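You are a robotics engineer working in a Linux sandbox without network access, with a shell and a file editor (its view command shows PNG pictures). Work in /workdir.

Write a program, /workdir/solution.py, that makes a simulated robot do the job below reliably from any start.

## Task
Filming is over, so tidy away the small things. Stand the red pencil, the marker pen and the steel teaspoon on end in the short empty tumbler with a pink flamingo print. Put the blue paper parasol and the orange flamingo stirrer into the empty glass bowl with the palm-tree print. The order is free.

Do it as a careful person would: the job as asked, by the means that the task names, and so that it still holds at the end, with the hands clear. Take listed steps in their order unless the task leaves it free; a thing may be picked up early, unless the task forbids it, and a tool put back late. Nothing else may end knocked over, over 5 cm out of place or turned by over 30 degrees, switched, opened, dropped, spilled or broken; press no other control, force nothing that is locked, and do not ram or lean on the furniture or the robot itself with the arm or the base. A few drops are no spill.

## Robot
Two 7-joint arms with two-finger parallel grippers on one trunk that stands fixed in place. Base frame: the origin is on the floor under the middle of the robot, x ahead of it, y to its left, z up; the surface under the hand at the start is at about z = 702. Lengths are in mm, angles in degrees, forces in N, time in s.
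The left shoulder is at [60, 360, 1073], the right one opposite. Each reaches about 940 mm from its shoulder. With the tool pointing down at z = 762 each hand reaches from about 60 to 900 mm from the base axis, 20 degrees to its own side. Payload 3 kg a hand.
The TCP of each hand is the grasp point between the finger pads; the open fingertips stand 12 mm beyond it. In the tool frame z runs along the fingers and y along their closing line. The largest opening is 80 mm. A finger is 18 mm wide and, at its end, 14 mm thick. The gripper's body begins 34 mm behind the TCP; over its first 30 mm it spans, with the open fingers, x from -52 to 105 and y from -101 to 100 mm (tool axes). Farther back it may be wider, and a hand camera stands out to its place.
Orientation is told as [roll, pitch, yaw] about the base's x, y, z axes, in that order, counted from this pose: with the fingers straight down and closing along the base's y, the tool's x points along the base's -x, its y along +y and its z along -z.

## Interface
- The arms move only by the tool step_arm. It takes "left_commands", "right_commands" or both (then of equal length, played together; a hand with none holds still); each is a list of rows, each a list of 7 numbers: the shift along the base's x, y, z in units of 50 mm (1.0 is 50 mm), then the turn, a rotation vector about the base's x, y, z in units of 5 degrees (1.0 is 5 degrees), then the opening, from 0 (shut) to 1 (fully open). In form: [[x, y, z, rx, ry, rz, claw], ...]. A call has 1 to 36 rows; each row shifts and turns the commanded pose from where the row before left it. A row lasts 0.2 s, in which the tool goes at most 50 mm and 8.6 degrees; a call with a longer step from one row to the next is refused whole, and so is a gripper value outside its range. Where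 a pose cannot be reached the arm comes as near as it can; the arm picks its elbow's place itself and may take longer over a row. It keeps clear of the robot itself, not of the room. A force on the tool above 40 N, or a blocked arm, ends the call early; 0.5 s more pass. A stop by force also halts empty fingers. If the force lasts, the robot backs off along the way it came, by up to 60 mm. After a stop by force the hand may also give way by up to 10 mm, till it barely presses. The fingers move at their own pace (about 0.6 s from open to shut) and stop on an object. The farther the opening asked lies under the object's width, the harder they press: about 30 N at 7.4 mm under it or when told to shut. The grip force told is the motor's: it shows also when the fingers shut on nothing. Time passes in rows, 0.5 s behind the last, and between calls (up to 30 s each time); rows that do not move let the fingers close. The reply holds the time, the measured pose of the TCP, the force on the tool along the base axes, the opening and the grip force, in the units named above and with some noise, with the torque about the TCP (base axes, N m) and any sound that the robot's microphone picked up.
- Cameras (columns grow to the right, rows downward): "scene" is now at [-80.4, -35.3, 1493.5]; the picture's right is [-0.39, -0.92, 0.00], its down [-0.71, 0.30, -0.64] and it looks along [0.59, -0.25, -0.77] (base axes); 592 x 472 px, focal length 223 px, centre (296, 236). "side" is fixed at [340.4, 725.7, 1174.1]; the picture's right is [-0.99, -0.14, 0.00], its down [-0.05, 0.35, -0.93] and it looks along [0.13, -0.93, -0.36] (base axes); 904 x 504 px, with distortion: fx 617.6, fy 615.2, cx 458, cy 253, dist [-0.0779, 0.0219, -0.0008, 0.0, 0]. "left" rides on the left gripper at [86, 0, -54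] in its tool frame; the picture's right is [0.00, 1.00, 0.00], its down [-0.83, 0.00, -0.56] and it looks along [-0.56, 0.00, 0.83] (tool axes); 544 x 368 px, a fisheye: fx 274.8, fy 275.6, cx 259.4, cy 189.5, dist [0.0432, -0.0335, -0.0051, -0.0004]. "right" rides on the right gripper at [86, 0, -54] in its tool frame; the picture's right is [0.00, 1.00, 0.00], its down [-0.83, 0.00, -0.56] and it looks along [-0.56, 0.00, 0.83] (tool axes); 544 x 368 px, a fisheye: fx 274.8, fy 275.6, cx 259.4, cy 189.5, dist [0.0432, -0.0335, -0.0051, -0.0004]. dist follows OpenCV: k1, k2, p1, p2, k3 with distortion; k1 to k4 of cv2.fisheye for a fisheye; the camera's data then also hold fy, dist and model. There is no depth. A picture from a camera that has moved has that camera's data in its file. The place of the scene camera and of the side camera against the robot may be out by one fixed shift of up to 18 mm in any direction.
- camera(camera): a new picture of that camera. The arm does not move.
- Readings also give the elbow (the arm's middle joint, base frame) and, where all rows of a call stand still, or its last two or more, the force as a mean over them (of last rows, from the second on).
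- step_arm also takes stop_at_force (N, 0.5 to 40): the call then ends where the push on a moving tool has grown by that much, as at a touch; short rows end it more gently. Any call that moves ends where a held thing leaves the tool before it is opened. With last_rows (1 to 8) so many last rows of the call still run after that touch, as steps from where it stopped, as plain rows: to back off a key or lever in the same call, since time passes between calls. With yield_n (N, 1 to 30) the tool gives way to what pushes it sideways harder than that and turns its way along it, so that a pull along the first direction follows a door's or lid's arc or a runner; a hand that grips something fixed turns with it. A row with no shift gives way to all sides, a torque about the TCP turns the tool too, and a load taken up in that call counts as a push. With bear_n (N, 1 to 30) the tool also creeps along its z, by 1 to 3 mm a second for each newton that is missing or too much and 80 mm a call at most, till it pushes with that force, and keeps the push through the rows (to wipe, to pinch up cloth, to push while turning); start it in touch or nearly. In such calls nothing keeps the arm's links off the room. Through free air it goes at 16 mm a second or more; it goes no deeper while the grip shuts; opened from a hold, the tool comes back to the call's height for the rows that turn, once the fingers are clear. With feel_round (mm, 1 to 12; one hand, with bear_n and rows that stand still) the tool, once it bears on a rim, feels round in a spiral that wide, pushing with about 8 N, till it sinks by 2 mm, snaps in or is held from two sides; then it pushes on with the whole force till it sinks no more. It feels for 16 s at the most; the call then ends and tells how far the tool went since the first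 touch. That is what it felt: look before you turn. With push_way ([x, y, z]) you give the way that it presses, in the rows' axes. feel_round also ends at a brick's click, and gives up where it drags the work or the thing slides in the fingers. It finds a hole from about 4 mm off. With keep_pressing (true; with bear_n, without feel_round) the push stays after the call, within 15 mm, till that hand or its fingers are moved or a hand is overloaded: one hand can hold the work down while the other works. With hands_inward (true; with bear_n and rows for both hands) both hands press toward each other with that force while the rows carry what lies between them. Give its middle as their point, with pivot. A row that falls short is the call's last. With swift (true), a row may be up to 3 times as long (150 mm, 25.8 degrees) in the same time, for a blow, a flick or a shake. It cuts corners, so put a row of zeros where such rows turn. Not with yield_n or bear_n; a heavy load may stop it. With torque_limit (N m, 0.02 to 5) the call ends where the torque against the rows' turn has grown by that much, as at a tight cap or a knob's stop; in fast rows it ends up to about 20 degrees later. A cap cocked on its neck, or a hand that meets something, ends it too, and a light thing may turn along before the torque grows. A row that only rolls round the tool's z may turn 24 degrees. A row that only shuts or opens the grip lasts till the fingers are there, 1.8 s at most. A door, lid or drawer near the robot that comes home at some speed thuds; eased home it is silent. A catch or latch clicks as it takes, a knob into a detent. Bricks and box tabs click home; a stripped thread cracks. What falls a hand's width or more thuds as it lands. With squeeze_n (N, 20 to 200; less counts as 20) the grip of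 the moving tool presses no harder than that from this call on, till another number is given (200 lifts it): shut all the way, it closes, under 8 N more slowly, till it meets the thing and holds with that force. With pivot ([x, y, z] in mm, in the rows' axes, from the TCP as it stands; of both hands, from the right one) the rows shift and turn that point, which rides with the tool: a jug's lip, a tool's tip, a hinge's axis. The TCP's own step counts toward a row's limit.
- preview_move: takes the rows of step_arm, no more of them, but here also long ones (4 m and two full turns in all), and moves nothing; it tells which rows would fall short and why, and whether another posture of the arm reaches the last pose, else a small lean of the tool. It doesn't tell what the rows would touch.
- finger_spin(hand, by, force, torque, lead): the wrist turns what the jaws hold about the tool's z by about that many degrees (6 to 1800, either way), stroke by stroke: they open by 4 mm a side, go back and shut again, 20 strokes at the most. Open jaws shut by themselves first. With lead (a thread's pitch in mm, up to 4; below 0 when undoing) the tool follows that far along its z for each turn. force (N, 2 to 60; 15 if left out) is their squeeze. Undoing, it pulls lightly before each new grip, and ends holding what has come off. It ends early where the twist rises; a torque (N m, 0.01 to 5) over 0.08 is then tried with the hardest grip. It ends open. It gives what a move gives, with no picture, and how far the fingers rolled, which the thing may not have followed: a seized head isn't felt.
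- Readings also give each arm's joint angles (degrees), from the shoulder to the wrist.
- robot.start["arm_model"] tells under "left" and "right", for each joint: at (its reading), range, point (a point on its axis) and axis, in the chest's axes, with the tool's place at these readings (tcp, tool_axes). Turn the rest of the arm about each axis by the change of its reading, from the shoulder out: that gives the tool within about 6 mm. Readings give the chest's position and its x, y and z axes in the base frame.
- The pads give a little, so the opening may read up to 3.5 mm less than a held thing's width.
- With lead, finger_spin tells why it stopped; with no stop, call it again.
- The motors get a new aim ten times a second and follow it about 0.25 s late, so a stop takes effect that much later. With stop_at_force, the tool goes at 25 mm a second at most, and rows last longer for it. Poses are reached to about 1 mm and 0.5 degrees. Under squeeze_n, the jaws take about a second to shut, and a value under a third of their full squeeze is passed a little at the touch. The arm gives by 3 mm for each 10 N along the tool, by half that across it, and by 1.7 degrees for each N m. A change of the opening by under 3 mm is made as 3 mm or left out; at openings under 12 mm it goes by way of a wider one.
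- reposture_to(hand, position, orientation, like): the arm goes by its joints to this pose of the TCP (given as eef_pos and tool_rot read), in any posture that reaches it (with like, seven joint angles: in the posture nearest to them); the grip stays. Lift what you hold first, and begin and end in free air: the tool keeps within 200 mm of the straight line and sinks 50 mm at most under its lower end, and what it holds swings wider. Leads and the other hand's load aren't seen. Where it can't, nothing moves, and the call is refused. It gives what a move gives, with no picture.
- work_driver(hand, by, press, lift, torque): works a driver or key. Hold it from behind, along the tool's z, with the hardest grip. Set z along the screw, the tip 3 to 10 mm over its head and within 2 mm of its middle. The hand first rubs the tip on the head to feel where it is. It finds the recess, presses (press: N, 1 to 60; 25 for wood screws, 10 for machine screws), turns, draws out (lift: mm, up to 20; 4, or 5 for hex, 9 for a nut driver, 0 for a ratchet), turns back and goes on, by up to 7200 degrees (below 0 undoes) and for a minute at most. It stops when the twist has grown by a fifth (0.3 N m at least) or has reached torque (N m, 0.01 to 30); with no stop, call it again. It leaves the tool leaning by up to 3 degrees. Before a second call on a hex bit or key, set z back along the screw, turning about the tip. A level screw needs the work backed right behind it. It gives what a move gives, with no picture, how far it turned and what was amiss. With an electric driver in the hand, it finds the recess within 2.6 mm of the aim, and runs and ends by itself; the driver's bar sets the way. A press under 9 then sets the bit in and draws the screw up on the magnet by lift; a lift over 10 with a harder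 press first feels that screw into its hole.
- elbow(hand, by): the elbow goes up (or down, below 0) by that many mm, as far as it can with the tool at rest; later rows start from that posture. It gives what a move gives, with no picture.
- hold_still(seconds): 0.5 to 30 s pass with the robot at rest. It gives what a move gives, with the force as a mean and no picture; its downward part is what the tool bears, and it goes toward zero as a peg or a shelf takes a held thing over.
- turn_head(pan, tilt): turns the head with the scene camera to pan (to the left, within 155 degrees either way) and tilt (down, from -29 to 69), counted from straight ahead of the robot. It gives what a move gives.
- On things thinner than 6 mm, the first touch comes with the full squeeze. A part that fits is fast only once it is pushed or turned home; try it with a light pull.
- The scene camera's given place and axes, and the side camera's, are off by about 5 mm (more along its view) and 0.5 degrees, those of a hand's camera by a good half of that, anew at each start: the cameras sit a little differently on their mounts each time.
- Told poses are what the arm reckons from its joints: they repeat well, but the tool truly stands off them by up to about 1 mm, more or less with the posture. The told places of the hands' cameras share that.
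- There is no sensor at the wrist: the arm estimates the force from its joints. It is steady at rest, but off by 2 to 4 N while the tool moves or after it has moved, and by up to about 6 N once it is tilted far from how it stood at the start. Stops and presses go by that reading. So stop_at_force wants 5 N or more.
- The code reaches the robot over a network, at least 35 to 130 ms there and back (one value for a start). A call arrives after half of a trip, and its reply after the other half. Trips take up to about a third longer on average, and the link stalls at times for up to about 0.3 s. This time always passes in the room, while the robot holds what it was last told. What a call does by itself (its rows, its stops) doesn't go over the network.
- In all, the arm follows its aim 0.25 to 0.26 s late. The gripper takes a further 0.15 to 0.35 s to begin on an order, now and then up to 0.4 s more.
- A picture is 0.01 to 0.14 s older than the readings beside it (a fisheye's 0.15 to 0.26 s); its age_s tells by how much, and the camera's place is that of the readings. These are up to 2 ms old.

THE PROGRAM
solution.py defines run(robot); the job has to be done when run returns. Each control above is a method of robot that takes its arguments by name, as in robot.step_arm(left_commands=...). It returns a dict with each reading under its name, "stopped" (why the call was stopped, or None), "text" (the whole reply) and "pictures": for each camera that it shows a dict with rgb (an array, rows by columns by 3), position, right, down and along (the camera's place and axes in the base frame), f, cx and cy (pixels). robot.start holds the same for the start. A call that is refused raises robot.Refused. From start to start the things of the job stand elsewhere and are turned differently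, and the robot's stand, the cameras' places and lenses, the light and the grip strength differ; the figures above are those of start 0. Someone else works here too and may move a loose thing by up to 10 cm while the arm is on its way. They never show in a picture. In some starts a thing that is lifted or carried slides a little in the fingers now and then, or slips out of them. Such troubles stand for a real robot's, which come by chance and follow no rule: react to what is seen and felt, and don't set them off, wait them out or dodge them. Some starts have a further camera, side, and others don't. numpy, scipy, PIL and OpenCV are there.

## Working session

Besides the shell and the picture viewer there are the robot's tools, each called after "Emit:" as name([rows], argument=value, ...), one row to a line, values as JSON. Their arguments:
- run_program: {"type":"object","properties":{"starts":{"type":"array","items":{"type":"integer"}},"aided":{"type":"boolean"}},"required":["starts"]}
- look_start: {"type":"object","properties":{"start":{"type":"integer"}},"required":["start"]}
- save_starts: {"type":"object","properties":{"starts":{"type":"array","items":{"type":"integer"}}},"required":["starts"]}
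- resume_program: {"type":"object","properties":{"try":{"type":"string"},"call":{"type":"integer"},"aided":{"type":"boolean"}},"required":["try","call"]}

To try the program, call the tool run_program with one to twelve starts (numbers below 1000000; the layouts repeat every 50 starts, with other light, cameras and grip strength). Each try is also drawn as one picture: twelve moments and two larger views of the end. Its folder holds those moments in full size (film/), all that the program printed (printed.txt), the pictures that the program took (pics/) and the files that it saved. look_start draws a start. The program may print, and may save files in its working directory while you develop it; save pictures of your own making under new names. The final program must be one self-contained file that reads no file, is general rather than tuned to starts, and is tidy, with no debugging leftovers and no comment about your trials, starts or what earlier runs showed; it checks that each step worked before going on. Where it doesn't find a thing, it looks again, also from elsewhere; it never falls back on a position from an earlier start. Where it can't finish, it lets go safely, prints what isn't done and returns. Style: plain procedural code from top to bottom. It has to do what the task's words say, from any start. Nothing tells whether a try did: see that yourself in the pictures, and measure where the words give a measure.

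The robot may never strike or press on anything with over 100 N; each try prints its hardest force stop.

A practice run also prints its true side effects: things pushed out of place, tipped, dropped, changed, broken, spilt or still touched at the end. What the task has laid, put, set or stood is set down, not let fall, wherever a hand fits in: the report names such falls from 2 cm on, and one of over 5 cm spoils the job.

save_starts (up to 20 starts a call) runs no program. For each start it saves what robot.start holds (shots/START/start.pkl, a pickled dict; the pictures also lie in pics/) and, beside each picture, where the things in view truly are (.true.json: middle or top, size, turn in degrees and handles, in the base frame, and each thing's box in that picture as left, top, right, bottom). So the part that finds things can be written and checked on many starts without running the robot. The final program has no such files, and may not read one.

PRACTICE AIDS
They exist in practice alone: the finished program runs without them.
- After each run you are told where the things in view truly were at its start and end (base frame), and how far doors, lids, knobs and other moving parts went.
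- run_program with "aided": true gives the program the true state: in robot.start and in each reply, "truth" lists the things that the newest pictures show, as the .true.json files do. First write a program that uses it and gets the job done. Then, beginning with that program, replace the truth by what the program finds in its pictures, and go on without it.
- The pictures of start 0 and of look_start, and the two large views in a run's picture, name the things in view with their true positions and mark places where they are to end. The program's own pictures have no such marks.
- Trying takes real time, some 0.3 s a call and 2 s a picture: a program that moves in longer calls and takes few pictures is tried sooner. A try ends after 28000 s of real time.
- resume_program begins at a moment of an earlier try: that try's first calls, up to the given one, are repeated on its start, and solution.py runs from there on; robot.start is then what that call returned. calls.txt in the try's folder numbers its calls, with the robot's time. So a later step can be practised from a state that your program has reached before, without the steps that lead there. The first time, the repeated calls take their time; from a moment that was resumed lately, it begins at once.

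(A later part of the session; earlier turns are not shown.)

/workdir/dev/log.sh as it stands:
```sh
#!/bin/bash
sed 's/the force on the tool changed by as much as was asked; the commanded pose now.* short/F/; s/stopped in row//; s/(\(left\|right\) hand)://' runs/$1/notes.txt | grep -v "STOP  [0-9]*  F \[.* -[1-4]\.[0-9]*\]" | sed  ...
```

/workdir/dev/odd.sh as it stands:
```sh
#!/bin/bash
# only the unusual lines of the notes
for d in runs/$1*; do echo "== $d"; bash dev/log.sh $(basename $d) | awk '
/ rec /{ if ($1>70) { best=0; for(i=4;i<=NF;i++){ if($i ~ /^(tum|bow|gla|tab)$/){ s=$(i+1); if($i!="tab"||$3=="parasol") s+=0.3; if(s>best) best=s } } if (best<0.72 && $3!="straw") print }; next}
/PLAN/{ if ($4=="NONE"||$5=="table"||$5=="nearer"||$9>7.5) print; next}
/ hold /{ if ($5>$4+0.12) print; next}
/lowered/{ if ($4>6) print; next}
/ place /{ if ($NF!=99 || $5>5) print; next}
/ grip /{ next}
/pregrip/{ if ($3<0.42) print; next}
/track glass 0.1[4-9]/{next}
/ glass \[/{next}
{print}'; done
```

```bash
cd /workdir; bash dev/odd.sh 019 | cut -c1-120
```

```text
== runs/019_start22
 298 track tumbler 0.17 [-2.7 -3.1]
 382 track tumbler 0.14 [0.9 2.6]
 382 track bowl 0.13 [ 0.8 -2.9]
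 404 left STOP  10  F [-0.3 -1.1 -2. ]
 424 track tumbler 0.3 [-2.7 -4.8]
 433 left STOP  21  F [ 0.4  0.1 -0.9]
 471 track tumbler 0.13 [-104.9   58.9]
 518 left STOP  21  F [ 0.   0.3 -0.7]
== runs/019_start23
 226 track tumbler 0 [0. 0.]
 332 track tumbler 0.17 [-1.  -0.3]
 359 NO GRIP [0.1 1.  0.8]
 368 rec teaspoon tum 0.31 tab 0.67 [733.  58. 709.] [-0.91  0.41  0.  ]
 415 hold teaspoon 0.36 0.51 by 81.0 gap 7.1
 454 track bowl 0.12 [-1.2  1.2]
 464 track tumbler 0 [0. 0.]
 539 track bowl 0.12 [1.2 1. ]
 550 track tumbler 0.13 [ 3.1 -2.6]
 575 right STOP  1  the force on the tool passed its limit at 40 N (the readings are from after the short [-0.5  0.8 -1.
 630 track bowl 0.16 [-1.2  1.4]
 630 rec pencil tum 0.40 tab 0.45 [640. -20. 782.] [-0.3   0.49  0.82]
== runs/019_start24
 153 look left cost 14.2
 169 track bowl 0.13 [-0.8  0.6]
 309 track tumbler 0.11 [122.7  35.6]
 318 pregrip 0.04 [-1.4 -2.6  0. ]
 325 track tumbler 0.09 [ 31.1 -71. ]
 325 PLAN teaspoon left table cost 1.5 total 8.5 z 22 tilt -12 flip 1 gap 49
 337 left STOP  1  the force on the tool passed its limit at 40 N (the readings are from after the  short [ 0.2  0.8 -0.
 343 left STOP  3  the held thing left the tool; the commanded pose is now the measured one short [-353.1 -151.5  -56.5]
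 343 LOST teaspoon [822. 152. 862.]
 352 PLAN teaspoon left table cost 4.72 total 15.7 z 22 tilt -35 flip -1 gap 49
 445 right STOP  7  the held thing left the tool; the commanded pose is now the measured one short [2.39e+02 1.00e-01 5.
 445 LOST teaspoon [499.  50. 870.]
 520 hold teaspoon 0.42 0.56 by 13.0 gap 6.8
 584 track tumbler 0.13 [ -92.7 -124.1]
 584 track bowl 0 [0. 0.]
 633 right STOP  21  F [-0.1 -0.5 -6.2]
 633 lowered, short 6.2
 706 hold pencil 0.64 0.88 by 14.0 gap 5.4
 706 place pencil cost 1.6 tilt 40 az 12 change 9
 714 track tumbler 0.12 [-16.5   1.1]
== runs/019_start25
 301 track tumbler 0.08 [ 63.  106.9]
 318 left STOP  1  the force on the tool passed its limit at 40 N (the readings are from after the  short [0.9 0.7 0. ]
 378 track bowl 0.18 [0.6 3.1]
== runs/019_start27
 216 track tumbler 0 [0. 0.]
 310 track tumbler 0 [0. 0.]
 389 track bowl 0.13 [-0.8  4.7]
 424 track tumbler 0.4 [-0.8 -5. ]
 452 track bowl 0.16 [0.9 4.9]
 532 track bowl 0.16 [-1.1 -5. ]
 532 rec pencil tum 0.40 tab 0.08 [615.  70. 796.] [-0.03 -0.21  0.98]
== runs/019_start29
 299 track tumbler 0.15 [-0.8 -1.4]
 299 PLAN teaspoon left tumbler cost 5.75 total 8.82 z 90 tilt 12 flip 1 gap 50
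 307 pregrip 0.02 [ 0.7 -2.   0. ]
 320 PLAN teaspoon left table cost 1.17 total 8.17 z 22 tilt -12 flip 1 gap 49
 359 track tumbler 0.04 [-110.9  -95. ]
 359 track bowl 0.11 [-2.9  0.8]
 439 track bowl 0.12 [-1.1  2.9]
```

```bash
cd /workdir && ls && wc -l src/* && cat dev/build.py && cat src/00_head* src/10_things* src/20_cameras*
```

```text
dev
pics
runs
shots
solution.py
src
start0
view
   79 src/00_head.py
   82 src/10_things.py
  134 src/20_cameras.py
  161 src/30_see.py
   82 src/32_vessels.py
  114 src/40_arms.py
  199 src/50_plan.py
  176 src/60_move.py
  193 src/70_know.py
  201 src/80_job.py
   47 src/90_debug.py
 1468 total
import glob,sys,re
final='final' in sys.argv
parts=[open(f).read().strip('\n') for f in sorted(glob.glob('/workdir/src/*.py')) if not(final and 'debug' in f)]
s='\n\n\n'.join(parts)+'\n'
if final: s=''.join(l for l in s.splitlines(True) if 'note(job' not in l)
compile(s,'solution.py','exec');open('/workdir/solution.py','w').write(s);print(len(s.splitlines()),'lines')
import itertools
import warnings

import cv2
import numpy as np
from scipy import fft, ndimage
from scipy.optimize import least_squares
from scipy.spatial import cKDTree
from scipy.spatial.transform import Rotation

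HANDS = ('left', 'right')
NOMINAL_TABLE = 702.
TABLE_SEARCH = np.array([[200., -520.], [1000., 420.]])
FLOOR = 8.
PLATFORM = 180., 745.
UNSURVEYED = -620., 330.
FINGER_BALLS = 14
KNOB_GAP = 16
CAMERA = np.array([86., 0., -54.])
UP = np.array([0., 0., 1.])
TOOL_DOWN = np.diag([-1., 1., -1.])


# ---------------------------------------------------------------- geometry

def dot(a, b):
    return np.sum(a * b, -1)


def norm(v):
    return np.linalg.norm(v, axis=-1)


def unit(v):
    v = np.asarray(v, float)
    return v / np.maximum(norm(v), 1e-9)[..., None]


def ramp(value, zero, one):
    return np.clip((value - zero) / (one - zero), 0, 1)


def rotation(vector):
    return Rotation.from_rotvec(vector, degrees=True).as_matrix()


def rotation_vector(matrix):
    return Rotation.from_matrix(matrix).as_rotvec(degrees=True)


def direction(azimuth, lean=90.):
    """The unit vector that leans from straight up toward the azimuth."""
    azimuth, lean = np.broadcast_arrays(np.radians(azimuth), np.radians(lean))
    return np.stack([np.cos(azimuth) * np.sin(lean), np.sin(azimuth) * np.sin(lean), np.cos(lean)], -1)


def azimuth_of(v):
    return np.degrees(np.arctan2(v[..., 1], v[..., 0]))


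def lean_of(v):
    return np.degrees(np.arccos(np.clip(unit(v)[..., 2], -1, 1)))


def frame(z, x):
    """Axes with this z, and with x as near to the given one as it can be."""
    z = unit(z)
    x, z = np.broadcast_arrays(unit(x - z * dot(x, z)[..., None]), z)
    return np.stack([x, np.cross(z, x), z], -1)


def tool_pose(azimuth, tilt, spin=0.):
    """Fingers tilted from straight down toward the azimuth; at spin 180 the camera is on that side."""
    azimuth, tilt, spin = np.broadcast_arrays(*[np.asarray(a, float) for a in (azimuth, tilt, spin)])
    return Rotation.from_euler('ZYZ', np.stack([azimuth, 180 - tilt, spin], -1), degrees=True).as_matrix()


def combinations(*choices):
    return np.array(list(itertools.product(*choices)), float).T
# ---------------------------------------------------------------- what the things look like
# A thing's own z runs from its foot to its head. A probe is a spot on or beside the thing:
# x, y, z in its own axes, an offset across it as a camera sees it, a weight and a colour map.

def band(start, end, colour, radius, radius_at_end=None):
    """Probes for a stretch of one colour: it counts on the stretch, and against it to either side."""
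    count = max(1, round((end - start) / 6))
    probes = []
    for share in (np.arange(count) + 0.5) / count:
        z, r = start + share * (end - start), radius + share * ((radius_at_end or radius) - radius)
        probes += [(0, 0, z, side * across, weight, colour)
                   for side in (-1, 1) for across, weight in ((max(0.5 * r, r - 4), 1), (r + 3, -0.7))]
    return probes


def border(z, colour, inward):
    """Probes for the place where a colour ends."""
    return [(0, 0, z + inward * 2.5, 0, 1.5, colour), (0, 0, z - inward * 2.5, 0, -1.5, colour)]


def canopy_probes():
    return [(r * np.cos(a), r * np.sin(a), 93.5 - r * 11 / 30.5, 0, weight, 'blue')
            for a in np.radians(np.arange(0, 360, 12)) for r, weight in ((20, 0.5), (27, 1), (29.5, 1), (31.5, -1), (34, -1))]


def flamingo_probes():
    outline = [(-8.5, 166), (-8.5, 172), (-2, 174), (4, 172), (8, 166), (9, 159), (5, 155), (-2, 155), (-7, 160),
               (0, 164), (-7.5, 178), (-5, 184), (-5.5, 189), (-2, 194), (3, 192), (4.5, 188)]
    return [(x, 0, z, 0, 2, 'orange') for x, z in outline] + border(196, 'orange', -1)


def spoon_probes():
    bowl = band(3, 18, 'steel', 8, 14) + band(18, 42, 'steel', 14, 8)
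    beyond = [(0, 0, z, 0, -2.5, 'steel') for z in (-18, -12, -7, 147, 152, 158)]
    probes = 2 * bowl + band(48, 138, 'steel', 2.5, 5) + border(0, 'steel', 1) + border(140, 'steel', -1) + beyond
    return [(x, np.interp(z, [0, 45, 55, 80, 120, 140], [1, 2, 5, 2, -5, -4]), z, *rest) for x, _, z, *rest in probes]


# Each thing: its probes, and its shape as balls (z, radius) with straight runs between them.
THINGS = {
    'parasol': {'probes': canopy_probes() + band(0, 60, 'steel', 1), 'shape': [(1, 1), (99, 1.5)]},
    'stirrer': {'probes': band(4, 152, 'red', 2.2) + flamingo_probes(),
                'shape': [(3, 3), (150, 2.5), (164, 11), (188, 8)]},
    'teaspoon': {'probes': spoon_probes(), 'shape': [(7, 7), (21, 14), (48, 5), (135, 5)]},
    'marker': {'probes': band(0, 47, 'black', 9) + band(49, 126, 'white', 9) + border(0, 'grey', 1)
               + border(48, 'white', 1) + border(127, 'white', -1) + border(135, 'grey', -1),
               'shape': [(9, 9), (126, 9)]},
    'pencil': {'probes': band(12, 148, 'red', 3.7) + band(150, 162, 'grey', 3.7) + border(12, 'red', 1) + border(148, 'red', -1),
               'shape': [(3, 3), (168, 4)]},
    'straw': {'probes': band(150, 228, 'white', 3) + border(230, 'white', -1), 'shape': [(3, 3), (227, 3)]},
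}
LENGTH = {kind: sum(thing['shape'][-1]) for kind, thing in THINGS.items()}
EITHER_END = ('marker', 'pencil')
# The things with a showy head: its colour, its width and its z.
HEADS = {'parasol': ('blue', 42, 86), 'stirrer': ('orange', 18, 165)}
LYING_HEIGHT = {'parasol': 18, 'stirrer': 3, 'teaspoon': 7, 'marker': 9, 'pencil': 3.5}

# Where each thing may be gripped: z, the width there, the height over its axis as it lies,
# and the costs of that grip while the thing lies and while it stands.
GRIPS = {
    'parasol': [(106.5, 2.5, 0, 0, 0), (45, 2, 0, 2, 2), (22, 2, 0, 2, 1.5)],
    'stirrer': [(177, 20, 0, np.inf, 0), (164.5, 20, 0, np.inf, 1.5), (136, 4.5, 0, 0.5, 1), (110, 4.5, 0, 0.8, 1.5), (80, 4.5, 0, 0.5, 1)],
    'teaspoon': [(114, 8.5, -4, 3, 0), (100, 7.5, -1.5, 1, 0), (90, 7, 0, 0, 0), (75, 6, 2.5, 0.3, 0),
                 (60, 5, 4.5, 0.5, 0), (22, 29, 0, 1, 1)],
    'marker': [(118, 18, 0, 0, 0), (105, 18, 0, 0.3, 0), (70, 18, 0, 0.5, 0), (20, 18, 0, 0.3, 0)],
    'pencil': [(138, 7.4, 0, 0, 0), (122, 7.4, 0, 0.2, 0), (86, 7.4, 0, 0.5, 0), (45, 7.4, 0, 0.2, 0),
               (28, 7.4, 0, 0.2, 0)],
}
GOAL = {'parasol': 'bowl', 'stirrer': 'bowl', 'teaspoon': 'tumbler', 'marker': 'tumbler', 'pencil': 'tumbler'}

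# How a thing may be put into the bowl: its leans, and how far its foot is behind and beside the middle.
STANCES = {'parasol': ((25, 35, 45, 55, 105, 120, 135, 150), (30, 55), (0,)), 'stirrer': ((55,), (40,), (0, -18, 18))}

# The task's vessels: rim radius, height and the colour of the print.
VESSELS = {'tumbler': (35.5, 85, 'pink'), 'bowl': (85, 81, 'green')}
OPEN_VESSELS = ('tumbler', 'bowl', 'glass')

# Poses from which the hands see the whole table: x, y, height over it, azimuth, tilt, spin.
SURVEY = {'left': [(340, 150, 310, 0, -25, 0), (520, 90, 310, 0, -20, 0), (600, 140, 320, 0, 0, 90),
                   (740, 220, 310, 0, 30, 180), (760, 70, 310, -15, 35, 180)],
          'right': [(340, -230, 310, 0, -25, 0), (520, -170, 310, 0, -20, 0), (600, -140, 320, 0, 0, 90),
                    (740, -300, 310, 0, 30, 180), (760, -150, 310, 15, 35, 180)]}
# ---------------------------------------------------------------- cameras

def surroundings(image, size):
    return cv2.medianBlur(np.clip(image * 60 + 128, 0, 255).astype(np.uint8), size) / np.float32(60) - 128 / 60


def colour_maps(rgb, clear):
    """How much each pixel has of each colour, with the wooden table as the standard for cast and brightness."""
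    r, g, b = np.log(cv2.GaussianBlur(rgb.astype(np.float32), (0, 0), 0.6) + 6).transpose(2, 0, 1)
    warm, cool, light = r - g, b - g, (r + g + b) / 3
    wood = clear & (warm > 0.15) & (warm < 0.55) & (cool < -0.2) & (cool > -0.7)
    if wood.sum() > 3000:
        warm = warm - (np.median(warm[wood]) - 0.33) / 2
        cool = cool - (np.median(cool[wood]) + 0.42) / 2
    light = light - np.median(light[wood if wood.sum() > 3000 else clear])
    grey = ramp(warm - cool, 0.6, 0.2) * ramp(warm, -0.5, -0.2)
    paler = surroundings(warm - cool, 81) - (warm - cool)
    line = np.abs(light - surroundings(light, 17))
    steel = ramp(paler, 0.05, 0.35) + 0.6 * ramp(line, 0.08, 0.4) * ramp(paler, -0.2, 0)
    odd = np.hypot(light - surroundings(light, 25), warm - cool - surroundings(warm - cool, 25))
    return {'light': light, 'steel': np.minimum(steel, 1) * ramp(warm, -0.5, -0.2), 'odd': ramp(odd, 0.04, 0.25),
            'grey': grey, 'white': grey * ramp(light, -0.1, 0.3), 'black': grey * ramp(light, 0.3, -0.1),
            'red': ramp(warm, 0.5, 0.8), 'orange': ramp(warm, 0.6, 1.0) * ramp(cool, 0, -0.2),
            'blue': ramp(cool - warm, 0.0, 1.1), 'pink': ramp(warm, 0.25, 0.45) * ramp(cool, -0.2, 0.0),
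            'green': ramp(warm, 0.15, -0.05) * ramp(cool, -0.15, -0.35)}


def make_view(picture, hand, mount):
    """A hand camera's picture with its lens, its place and its colour maps, which are NaN where it isn't clear."""
    u, _, v = np.linalg.svd(np.array([picture['right'], picture['down'], picture['along']]).T)
    view = {'hand': hand, 'rgb': np.asarray(picture['rgb'])[:, :, :3].astype(np.uint8),
            'told': (np.array(picture['position'], float), u @ v), 'dist': np.array(picture['dist']),
            'focal': np.array([picture['f'], picture['fy']]), 'centre': np.array([picture['cx'], picture['cy']])}
    mounted(view, mount)
    pixels = np.indices(view['rgb'].shape[1::-1]).T
    angles = (pixels - view['centre']) / view['focal']
    view['rays'], view['clear'] = local_rays(view, pixels), (norm(angles) < 0.98) & (angles[..., 1] < 0.52)
    view['maps'] = colour_maps(view['rgb'], view['clear'])
    return view


def hidden(eyes, points, balls):
    """For each eye and each point, whether one of the balls (x, y, z, radius) lies on the line of sight."""
    to_balls = balls[:, :3] - eyes[:, None]
    ahead = unit(points - eyes[:, None]) @ to_balls.transpose(0, 2, 1)
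    return (ahead > np.sqrt((dot(to_balls, to_balls) - balls[:, 3] ** 2).clip(0))[:, None]).any(-1)


def blanked(view, balls):
    """The view without what these balls cover."""
    points = view['position'] + view['rays'][::2, ::2].reshape(-1, 3) @ view['axes'].T
    covered = hidden(view['position'][None], points, balls).reshape(view['clear'][::2, ::2].shape)
    clear = view['clear'] & (cv2.resize(covered.astype(np.uint8), view['clear'].shape[::-1]) == 0)
    maps = {name: np.where(clear, values, np.nan).astype(np.float32) for name, values in view['maps'].items()}
    return {**view, 'clear': clear, 'maps': maps}


def mounted(view, error):
    """Puts the view where the camera truly sits; error is a shift and a turn in the camera's axes."""
    position, axes = view['told']
    view['position'], view['axes'] = position + axes @ error[:3], axes @ rotation(error[3:])


def lens_factor(view, angle):
    k, a2 = view['dist'], angle * angle
    return 1 + a2 * (k[0] + a2 * (k[1] + a2 * (k[2] + a2 * k[3])))


def project(view, points):
    local = (points - view['position']) @ view['axes']
    off = np.hypot(local[..., 0], local[..., 1]) + 1e-9
    angle = np.minimum(np.arctan2(off, local[..., 2]), 1.3)
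    return view['centre'] + view['focal'] * local[..., :2] * (angle * lens_factor(view, angle) / off)[..., None]


def local_rays(view, pixels):
    flat = (pixels - view['centre']) / view['focal']
    off = np.linalg.norm(flat, axis=-1, keepdims=True) + 1e-9
    angle = off
    for _ in range(8):
        angle = off / lens_factor(view, angle)
    return np.concatenate([flat / off * np.sin(angle), np.cos(angle)], -1)


def sample(view, points, colour):
    """A colour map's values where the points show in the view; NaN where they don't."""
    pixels = project(view, points).astype(np.float32).reshape(len(points), -1, 2)
    return cv2.remap(view['maps'][colour], pixels, None, cv2.INTER_LINEAR, borderValue=np.nan).reshape(points.shape[:-1])


def match_views(views):
    """Matching spots between all pairs of views: both views' numbers and both rays in camera axes."""
    sift = cv2.SIFT_create(contrastThreshold=0.015, enable_precise_upscale=True)
    spots = []
    for view in views:
        keys, codes = sift.detectAndCompute(cv2.cvtColor(view['rgb'], cv2.COLOR_RGB2GRAY), view['clear'].astype(np.uint8))
        spots.append((local_rays(view, np.array([key.pt for key in keys]).reshape(-1, 2)), codes))
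    matches = []
    for i, j in itertools.combinations(range(len(views)), 2):
        if min(len(spots[i][0]), len(spots[j][0])) > 2 and norm(views[i]['told'][0] - views[j]['told'][0]) > 50:
            matches += [(i, j, spots[i][0][a.queryIdx], spots[j][0][a.trainIdx])
                        for a, b in cv2.BFMatcher().knnMatch(spots[i][1], spots[j][1], k=2) if a.distance < 0.75 * b.distance]
    return [np.array(column) for column in zip(*matches)]


def calibrate(views):
    """Finds each camera's mounting error, as the one at which matching rays meet; also the table's height and corners."""
    first, second, rays1, rays2 = match_views(views)

    def meet(errors):
        for view in views:
            mounted(view, errors.reshape(2, 6)[HANDS.index(view['hand'])])
        places, axes = np.array([v['position'] for v in views]), np.array([v['axes'] for v in views])
        a, b = np.einsum('nij,nj->ni', axes[first], rays1), np.einsum('nij,nj->ni', axes[second], rays2)
        base, square = places[second] - places[first], np.cross(a, b)
        normal1, normal2 = np.cross(base, a), np.cross(base, b)
        return (275 * dot(normal1, b) / np.hypot(norm(normal1), norm(normal2)),
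                places[first] + a * (dot(normal2, square) / dot(square, square))[:, None])

    def misses(errors):
        apart, spots = meet(errors)
        return np.r_[apart, 0.3 * (spots[on_table, 2] - table), errors * np.tile([0.1, 0.1, 0.1, 1, 1, 1], 2)]

    errors, table, on_table = np.zeros(12), NOMINAL_TABLE, []
    for scale in (3, 1, 0.4):
        errors = least_squares(misses, errors, loss='cauchy', f_scale=scale).x
    apart, spots = meet(errors)
    near = spots[(np.abs(apart) < 1) & (np.abs(spots[:, 2] - table) < 40), 2]
    level = near[np.argmax((np.abs(near[:, None] - near) < 1.5).sum(1))]
    table = table if abs(level - table) < 6 else float(level)
    on_table = (np.abs(apart) < 1) & (np.abs(spots[:, 2] - level) < 3)
    errors = least_squares(misses, errors, loss='cauchy', f_scale=0.4).x
    corners = np.percentile(meet(errors)[1][on_table, :2], [0.4, 99.6], axis=0)
    return dict(zip(HANDS, errors.reshape(2, 6))), table, corners
```

```bash
cd /workdir && cat src/30_see* src/32_vessels*
```

```text
# ---------------------------------------------------------------- finding things

def plan_grid(low, high, step, height):
    x, y = np.meshgrid(np.arange(low[0], high[0], step), np.arange(low[1], high[1], step), indexing='ij')
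    return np.stack([x, y, np.full_like(x, height, float)], -1)


def nearness(view, points):
    """A view's say about these points: more from close by and from above."""
    away = view['position'] - points
    return np.clip(away[..., 2], 30, None) / (norm(away) + 50) ** 3


def best_views(views, points, count):
    """The views that show these points best."""
    points = np.reshape(points, (-1, 3))
    worth = [np.mean(nearness(view, points)) * np.mean(~np.isnan(sample(view, points, 'light'))) ** 3 for view in views]
    return [views[i] for i in np.argsort(worth)[::-1][:count] if worth[i] > 0] or views[:1]


def from_above(views, grid, colour):
    """A colour map of a level plane. What stands off the plane differs between the views and is voted down."""
    values = np.array([sample(view, grid, colour) for view in views])
    weights = np.where(np.isnan(values), 0, [nearness(view, grid) for view in views])
    order = np.argsort(values, 0)
    total = np.cumsum(np.take_along_axis(weights, order, 0), 0)
    middle = np.take_along_axis(order, np.argmax(total >= total[-1] / 2, 0)[None], 0)
    return np.nan_to_num(np.take_along_axis(values, middle, 0)[0])


def probe_table(kind, where):
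    """A thing's probes as columns. A tall glass hides all but the top; glare and raised steel show any colour."""
    probes = [probe for probe in THINGS[kind]['probes'] if where != 'glass' or probe[2] > 0.6 * LENGTH[kind]]
    numbers = np.array([probe[:5] for probe in probes], float)
    colours = np.array([probe[5] for probe in probes], 'U8')
    colours[(colours == 'steel') & (where != 'table') | (where == 'glare')] = 'odd'
    return numbers[:, :3], numbers[:, 3], numbers[:, 4] / numbers[:, 4].clip(0).sum(), colours


def likeness(kind, where, views, feet, axes, witnesses):
    """How well the thing shows at each of these poses, as the mean of the best witnesses: 1 is a perfect match."""
    spots, across, weights, colours = probe_table(kind, where)
    on_thing = feet[:, None] + spots @ axes.transpose(0, 2, 1)
    scores, values = np.zeros((len(views) + witnesses, len(feet))), np.zeros(on_thing.shape[:2])
    for number, view in enumerate(views):
        points = on_thing + unit(np.cross(axes[:, :, 2], feet - view['position']))[:, None] * across[:, None]
        for colour in set(colours):
            values[:, colours == colour] = sample(view, points[:, colours == colour], colour)
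        scores[number] = np.nan_to_num(values) @ weights / np.maximum(~np.isnan(values) @ weights.clip(0), 0.6)
    return np.sort(scores, 0)[-witnesses:].mean(0)


def fit_pose(kind, where, views, feet, axes, steps, witnesses, allowed=None):
    """Improves the best of the given poses by random steps that shrink; steps sizes their shifts and their turns."""
    random, pivot = np.random.default_rng(0), 0.84 * LENGTH[kind]
    for number in range(16):
        scores = np.concatenate([likeness(kind, where, views, feet[i:i + 2000], axes[i:i + 2000], witnesses)
                                 for i in range(0, len(feet), 2000)]) + (allowed(feet, axes) if allowed else 0)
        top = np.argsort(-scores)[:24 if number < 8 else 8]
        found = {'kind': kind, 'where': where, 'foot': feet[top[0]], 'axes': axes[top[0]], 'score': scores[top[0]]}
        parents = np.repeat(top, 360 // len(top))
        size = 0.85 ** number * random.random((len(parents), 1)) * (np.diff(parents, prepend=-1) == 0)[:, None]
        shift, turn = size * np.array(steps)[:, None] * random.standard_normal((2, len(parents), 3))
        middles = feet[parents] + pivot * axes[parents, :, 2] + shift
        axes = rotation(turn) @ axes[parents]
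        if kind in ('stirrer', 'teaspoon') and where != 'table':
            axes = axes @ rotation(size * [0, 0, 60] * random.standard_normal((len(parents), 1)))
        feet = middles - pivot * axes[:, :, 2]
    return found


def along(thing, z):
    return thing['foot'] + np.multiply.outer(z, thing['axes'][:, 2])


def lower_end(kind, feet, axes):
    """For rows of poses, the thing's lower end and the way up along it."""
    upturned = axes[:, 2, 2:] < 0
    return feet + upturned * LENGTH[kind] * axes[:, :, 2], np.where(upturned, -1, 1) * axes[:, :, 2]


def find_lying(kind, views, table, low, high, rims):
    """Searches for a thing that lies flat with its middle in this stretch of the table."""
    spots, across, weights, colours = probe_table(kind, 'table')
    height, half = table + LYING_HEIGHT[kind], LENGTH[kind] / 2
    grid, reach = plan_grid(low - half, high + half, 2., height), int(half / 2) + 12
    maps = {colour: from_above(views, grid, colour) for colour in set(colours)}
    free = np.all((grid[..., :2] > low) & (grid[..., :2] < high), -1)
    for rim in rims:
        free &= norm(grid[..., :2] - rim[:2]) > 0.8 * rim[3]
    guesses = []
    for azimuth in range(0, 360, 3):
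        axes = frame(direction(azimuth), direction(azimuth + 90))
        cells = np.rint(np.c_[spots[:, 0] + across, spots[:, 2] - half] @ axes[:2, ::2].T / 2).astype(int) + reach
        response = 0
        for colour, image in maps.items():
            kernel = np.zeros((2 * reach + 1,) * 2, np.float32)
            np.add.at(kernel, tuple(cells[colours == colour].T), weights[colours == colour])
            response = response + cv2.filter2D(image, -1, kernel, borderType=cv2.BORDER_CONSTANT)
        response[~free] = -1
        guesses.append((response.max(), grid.reshape(-1, 3)[response.argmax()], axes))
    fits, tried = [], []
    for _, middle, axes in sorted(guesses, key=lambda guess: -guess[0]):
        if len(tried) < 5 and all(norm(middle - other) > 25 or axes[:, 2] @ way < 0 for other, way in tried):
            tried.append((middle, axes[:, 2]))
            ends = middle + np.outer([-half, 0, half], axes[:, 2])
            fits.append(fit_lying(kind, best_views(views, ends, 3), ends[0], axes, 2))
    return max(fits, key=lambda fit: fit['score'])


def fit_lying(kind, views, foot, axes, witnesses):
    """Fits a lying thing near a pose, whichever side is up."""
    return fit_pose(kind, 'table', views, np.array([foot, foot]), np.array([axes, axes * [-1, -1, 1]]),
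                    [(4, 4, 0), (0, 0, 4)], witnesses)


def find_leaning(kind, where, views, table, rim):
    """Searches a vessel for a thing that stands in it."""
    random, count, floor, thickness = np.random.default_rng(0), 8000, table + FLOOR, 9 if kind == 'marker' else 3

    def scatter(radius, z):
        return [*rim[:2], z] + direction(random.uniform(0, 360, count)) * radius * random.random((count, 1)) ** 0.2

    def allowed(feet, axes):
        ends, ways = lower_end(kind, feet, axes)
        at_rim = ends + ways * ((rim[2] - ends[:, 2]) / ways[:, 2].clip(0.05))[:, None]
        inside = rim[3] - thickness - norm(at_rim[:, :2] - rim[:2])
        astray = ((norm(ends[:, :2] - rim[:2]) - wall_radius(rim, table, ends[:, 2])).clip(0) + (-inside).clip(0)
                  + (floor - ends[:, 2]).clip(0) + (ends[:, 2] - floor - 0.3 * rim[3]).clip(0))
        unsupported = (inside - 8).clip(0, 15) + (25 - lean_of(ways)).clip(0) * (where != 'glass')
        return -0.02 * astray - 0.01 * unsupported * (kind != 'marker')

    feet = scatter(wall_radius(rim, table, floor + 3) - thickness, floor + thickness)
    axes = frame(scatter(rim[3] - thickness - 2, rim[2]) - feet, random.standard_normal((count, 3)))
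    if kind in EITHER_END:
        feet[::2], axes[::2] = feet[::2] + LENGTH[kind] * axes[::2, :, 2], axes[::2] * [-1, 1, -1]
    views = best_views(views, rim[:3], 4)
    return fit_pose(kind, where, views, feet, axes, [(5, 5, 5), (6, 6, 6)], np.clip(len(views), 2, 3), allowed)


def find_aloft(kind, views, table, low, high, where):
    """Searches the space over a stretch of the table for a thing's coloured head, and for its stick from there."""
    (colour, width, head), random, guesses, fits = HEADS[kind], np.random.default_rng(0), [], []
    for height in np.arange(table + 20, table + 220, 10):
        grid = plan_grid(low, high, 6., height)
        values = np.array([np.where(lean_of(view['position'] - grid) < 72, sample(view, grid, colour), np.nan) for view in views])
        votes = ndimage.uniform_filter(np.nansum(values, 0) / np.maximum((~np.isnan(values)).sum(0), 2), width // 6)
        guesses.append((votes.max(), grid.reshape(-1, 3)[votes.argmax()]))
    middle = max(guesses, key=lambda guess: guess[0])[1]
    views, balls = best_views(views, middle, 5), thing_balls(kind)

    def allowed(feet, axes):
        sunk = table - (feet[:, 2:] + axes[:, 2] @ balls[:, :3].T).min(1)
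        unsteady = (axes[:, 2, 2] < 0) & ((sunk < -15) | (axes[:, 2, 2] > -0.75))
        return -0.02 * sunk.clip(0) - 0.12 * unsteady

    for leans in ((0, 85), (85, 180)):
        axes = frame(direction(random.uniform(0, 360, 3000), random.uniform(*leans, 3000)), random.standard_normal((3000, 3)))
        feet = middle + random.normal(0, width / 6, (3000, 3)) - head * axes[:, :, 2]
        fits.append(fit_pose(kind, where, views, feet, axes, [(4, 4, 4), (8, 8, 8)], np.clip(len(views), 3, 4), allowed))
    return max(fits, key=lambda fit: fit['score'])
# ---------------------------------------------------------------- finding glass vessels
# A vessel is told by its rim, as x, y, z and radius.

def rim_lines(views, grid):
    """Thin lines in a level plane, as complex numbers: their size is the strength, their angle twice the normal's."""
    total, count = 0, 0
    for view in views:
        light = sample(view, grid, 'light')
        xx, yy, xy = (cv2.Sobel(light, -1, dx, dy, ksize=3) for dx, dy in ((0, 2), (2, 0), (1, 1)))
        line = (xx - yy + 2j * xy) * np.sign(xx + yy)
        total, count = total + np.nan_to_num(line / (np.abs(line) + 0.6)), count + ~np.isnan(light)
    return (total / np.maximum(count, min(3, len(views)))).astype(np.complex64)


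def find_rims(views, low, high, heights, radii):
    """Level circles with their middles in this stretch of the table, as (score, rim), the best first."""
    margin = int(max(radii) / 2) + 3
    grid = plan_grid(np.subtract(low[:2], 2 * margin), np.add(high[:2], 2 * margin), 2., 0)
    size = [fft.next_fast_len(n) for n in grid.shape[:2]]
    offset = np.add.outer(np.fft.fftfreq(size[0], 0.5 / size[0]), 1j * np.fft.fftfreq(size[1], 0.5 / size[1]))
    masks = [ramp(np.abs(np.abs(offset) - radius), 2, 0) for radius in radii]
    rings = [fft.fft2((mask * np.exp(-2j * np.angle(offset)) / mask.sum()).astype(np.complex64)) for mask in masks]
    inner = np.s_[margin:grid.shape[0] - margin, margin:grid.shape[1] - margin]
    best = np.zeros(grid[inner].shape[:2])
    circles = np.zeros(best.shape + (2,))
    for height in heights:
        lines = fft.fft2(rim_lines(views, grid + height * UP), size)
        for radius, ring in zip(radii, rings):
            votes = fft.ifft2(lines * ring).real[inner]
            circles[votes > best] = height, radius
            best = np.maximum(best, votes)
    rims = []
    for i, j in sorted(np.argwhere(best == ndimage.maximum_filter(best, 21)), key=lambda cell: -best[tuple(cell)]):
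        patch = np.s_[max(i - 1, 0):i + 2, max(j - 1, 0):j + 2]
        weight = (best[patch] - 0.6 * best[i, j]).clip(1e-6)[..., None]
        rim = np.r_[(grid[inner][patch][..., :2] * weight).sum((0, 1)) / weight.sum(), circles[i, j]]
        if best[i, j] > 0.1 and not any(overlap(rim, other) for _, other in rims):
            rims.append((float(best[i, j]), rim))
    return rims


def overlap(rim, other):
    return norm(rim[:2] - other[:2]) < rim[3] + other[3] - 12


def wall_radius(rim, table, z):
    """A vessel's radius at a height: glasses have nearly upright walls, bowls have round ones."""
    share = ramp(z, table, rim[2])
    if rim[3] < 55:
        return rim[3] * (0.92 + 0.08 * share)
    return rim[3] * np.interp(share, [0, 0.12, 0.25, 0.4, 0.6, 1], [0.47, 0.6, 0.71, 0.8, 0.885, 1])


def round_points(rim, radii, heights):
    ring = direction(np.arange(0, 360, 4.))
    return np.array([[*rim[:2], z] + radius * ring for radius, z in zip(radii, heights)])


def mean_seen(views, points, colour):
    return float(np.nan_to_num(np.nanmean([sample(view, points, colour) for view in views])))


def print_and_filling(views, rim, table, colour):
    """How much of a vessel's wall bears a print of this colour, and how much of its floor is covered."""
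    views, heights = best_views(views, rim[:3], 4), np.linspace(table + 15, rim[2] - 8, 12)
    wall = round_points(rim, wall_radius(rim, table, heights), heights)
    floor = round_points(rim, rim[3] * np.array([0.15, 0.3, 0.45]), [table + 25] * 3)
    return mean_seen(views, wall, colour), mean_seen(views, floor, 'grey')


def find_leaves(views, table, rims):
    """Foliage as balls, at the places above the table that are green from every side."""
    spots = []
    for height in np.arange(table + 60, table + 260, 20):
        grid = plan_grid(*TABLE_SEARCH, 10., height)
        green = np.array([sample(view, grid, 'green') for view in views])
        spots.append(grid[((green > 0.5).sum(0) >= 2) & ((green < 0.5).sum(0) == 0)])
    spots = np.concatenate(spots)
    for rim in rims:
        spots = spots[norm(spots[:, :2] - rim[:2]) > rim[3] + 25]
    cells, counts = np.unique(np.rint(spots / 40), axis=0, return_counts=True)
    return np.c_[40 * cells, np.full(len(cells), 28.)][counts >= 2]
```

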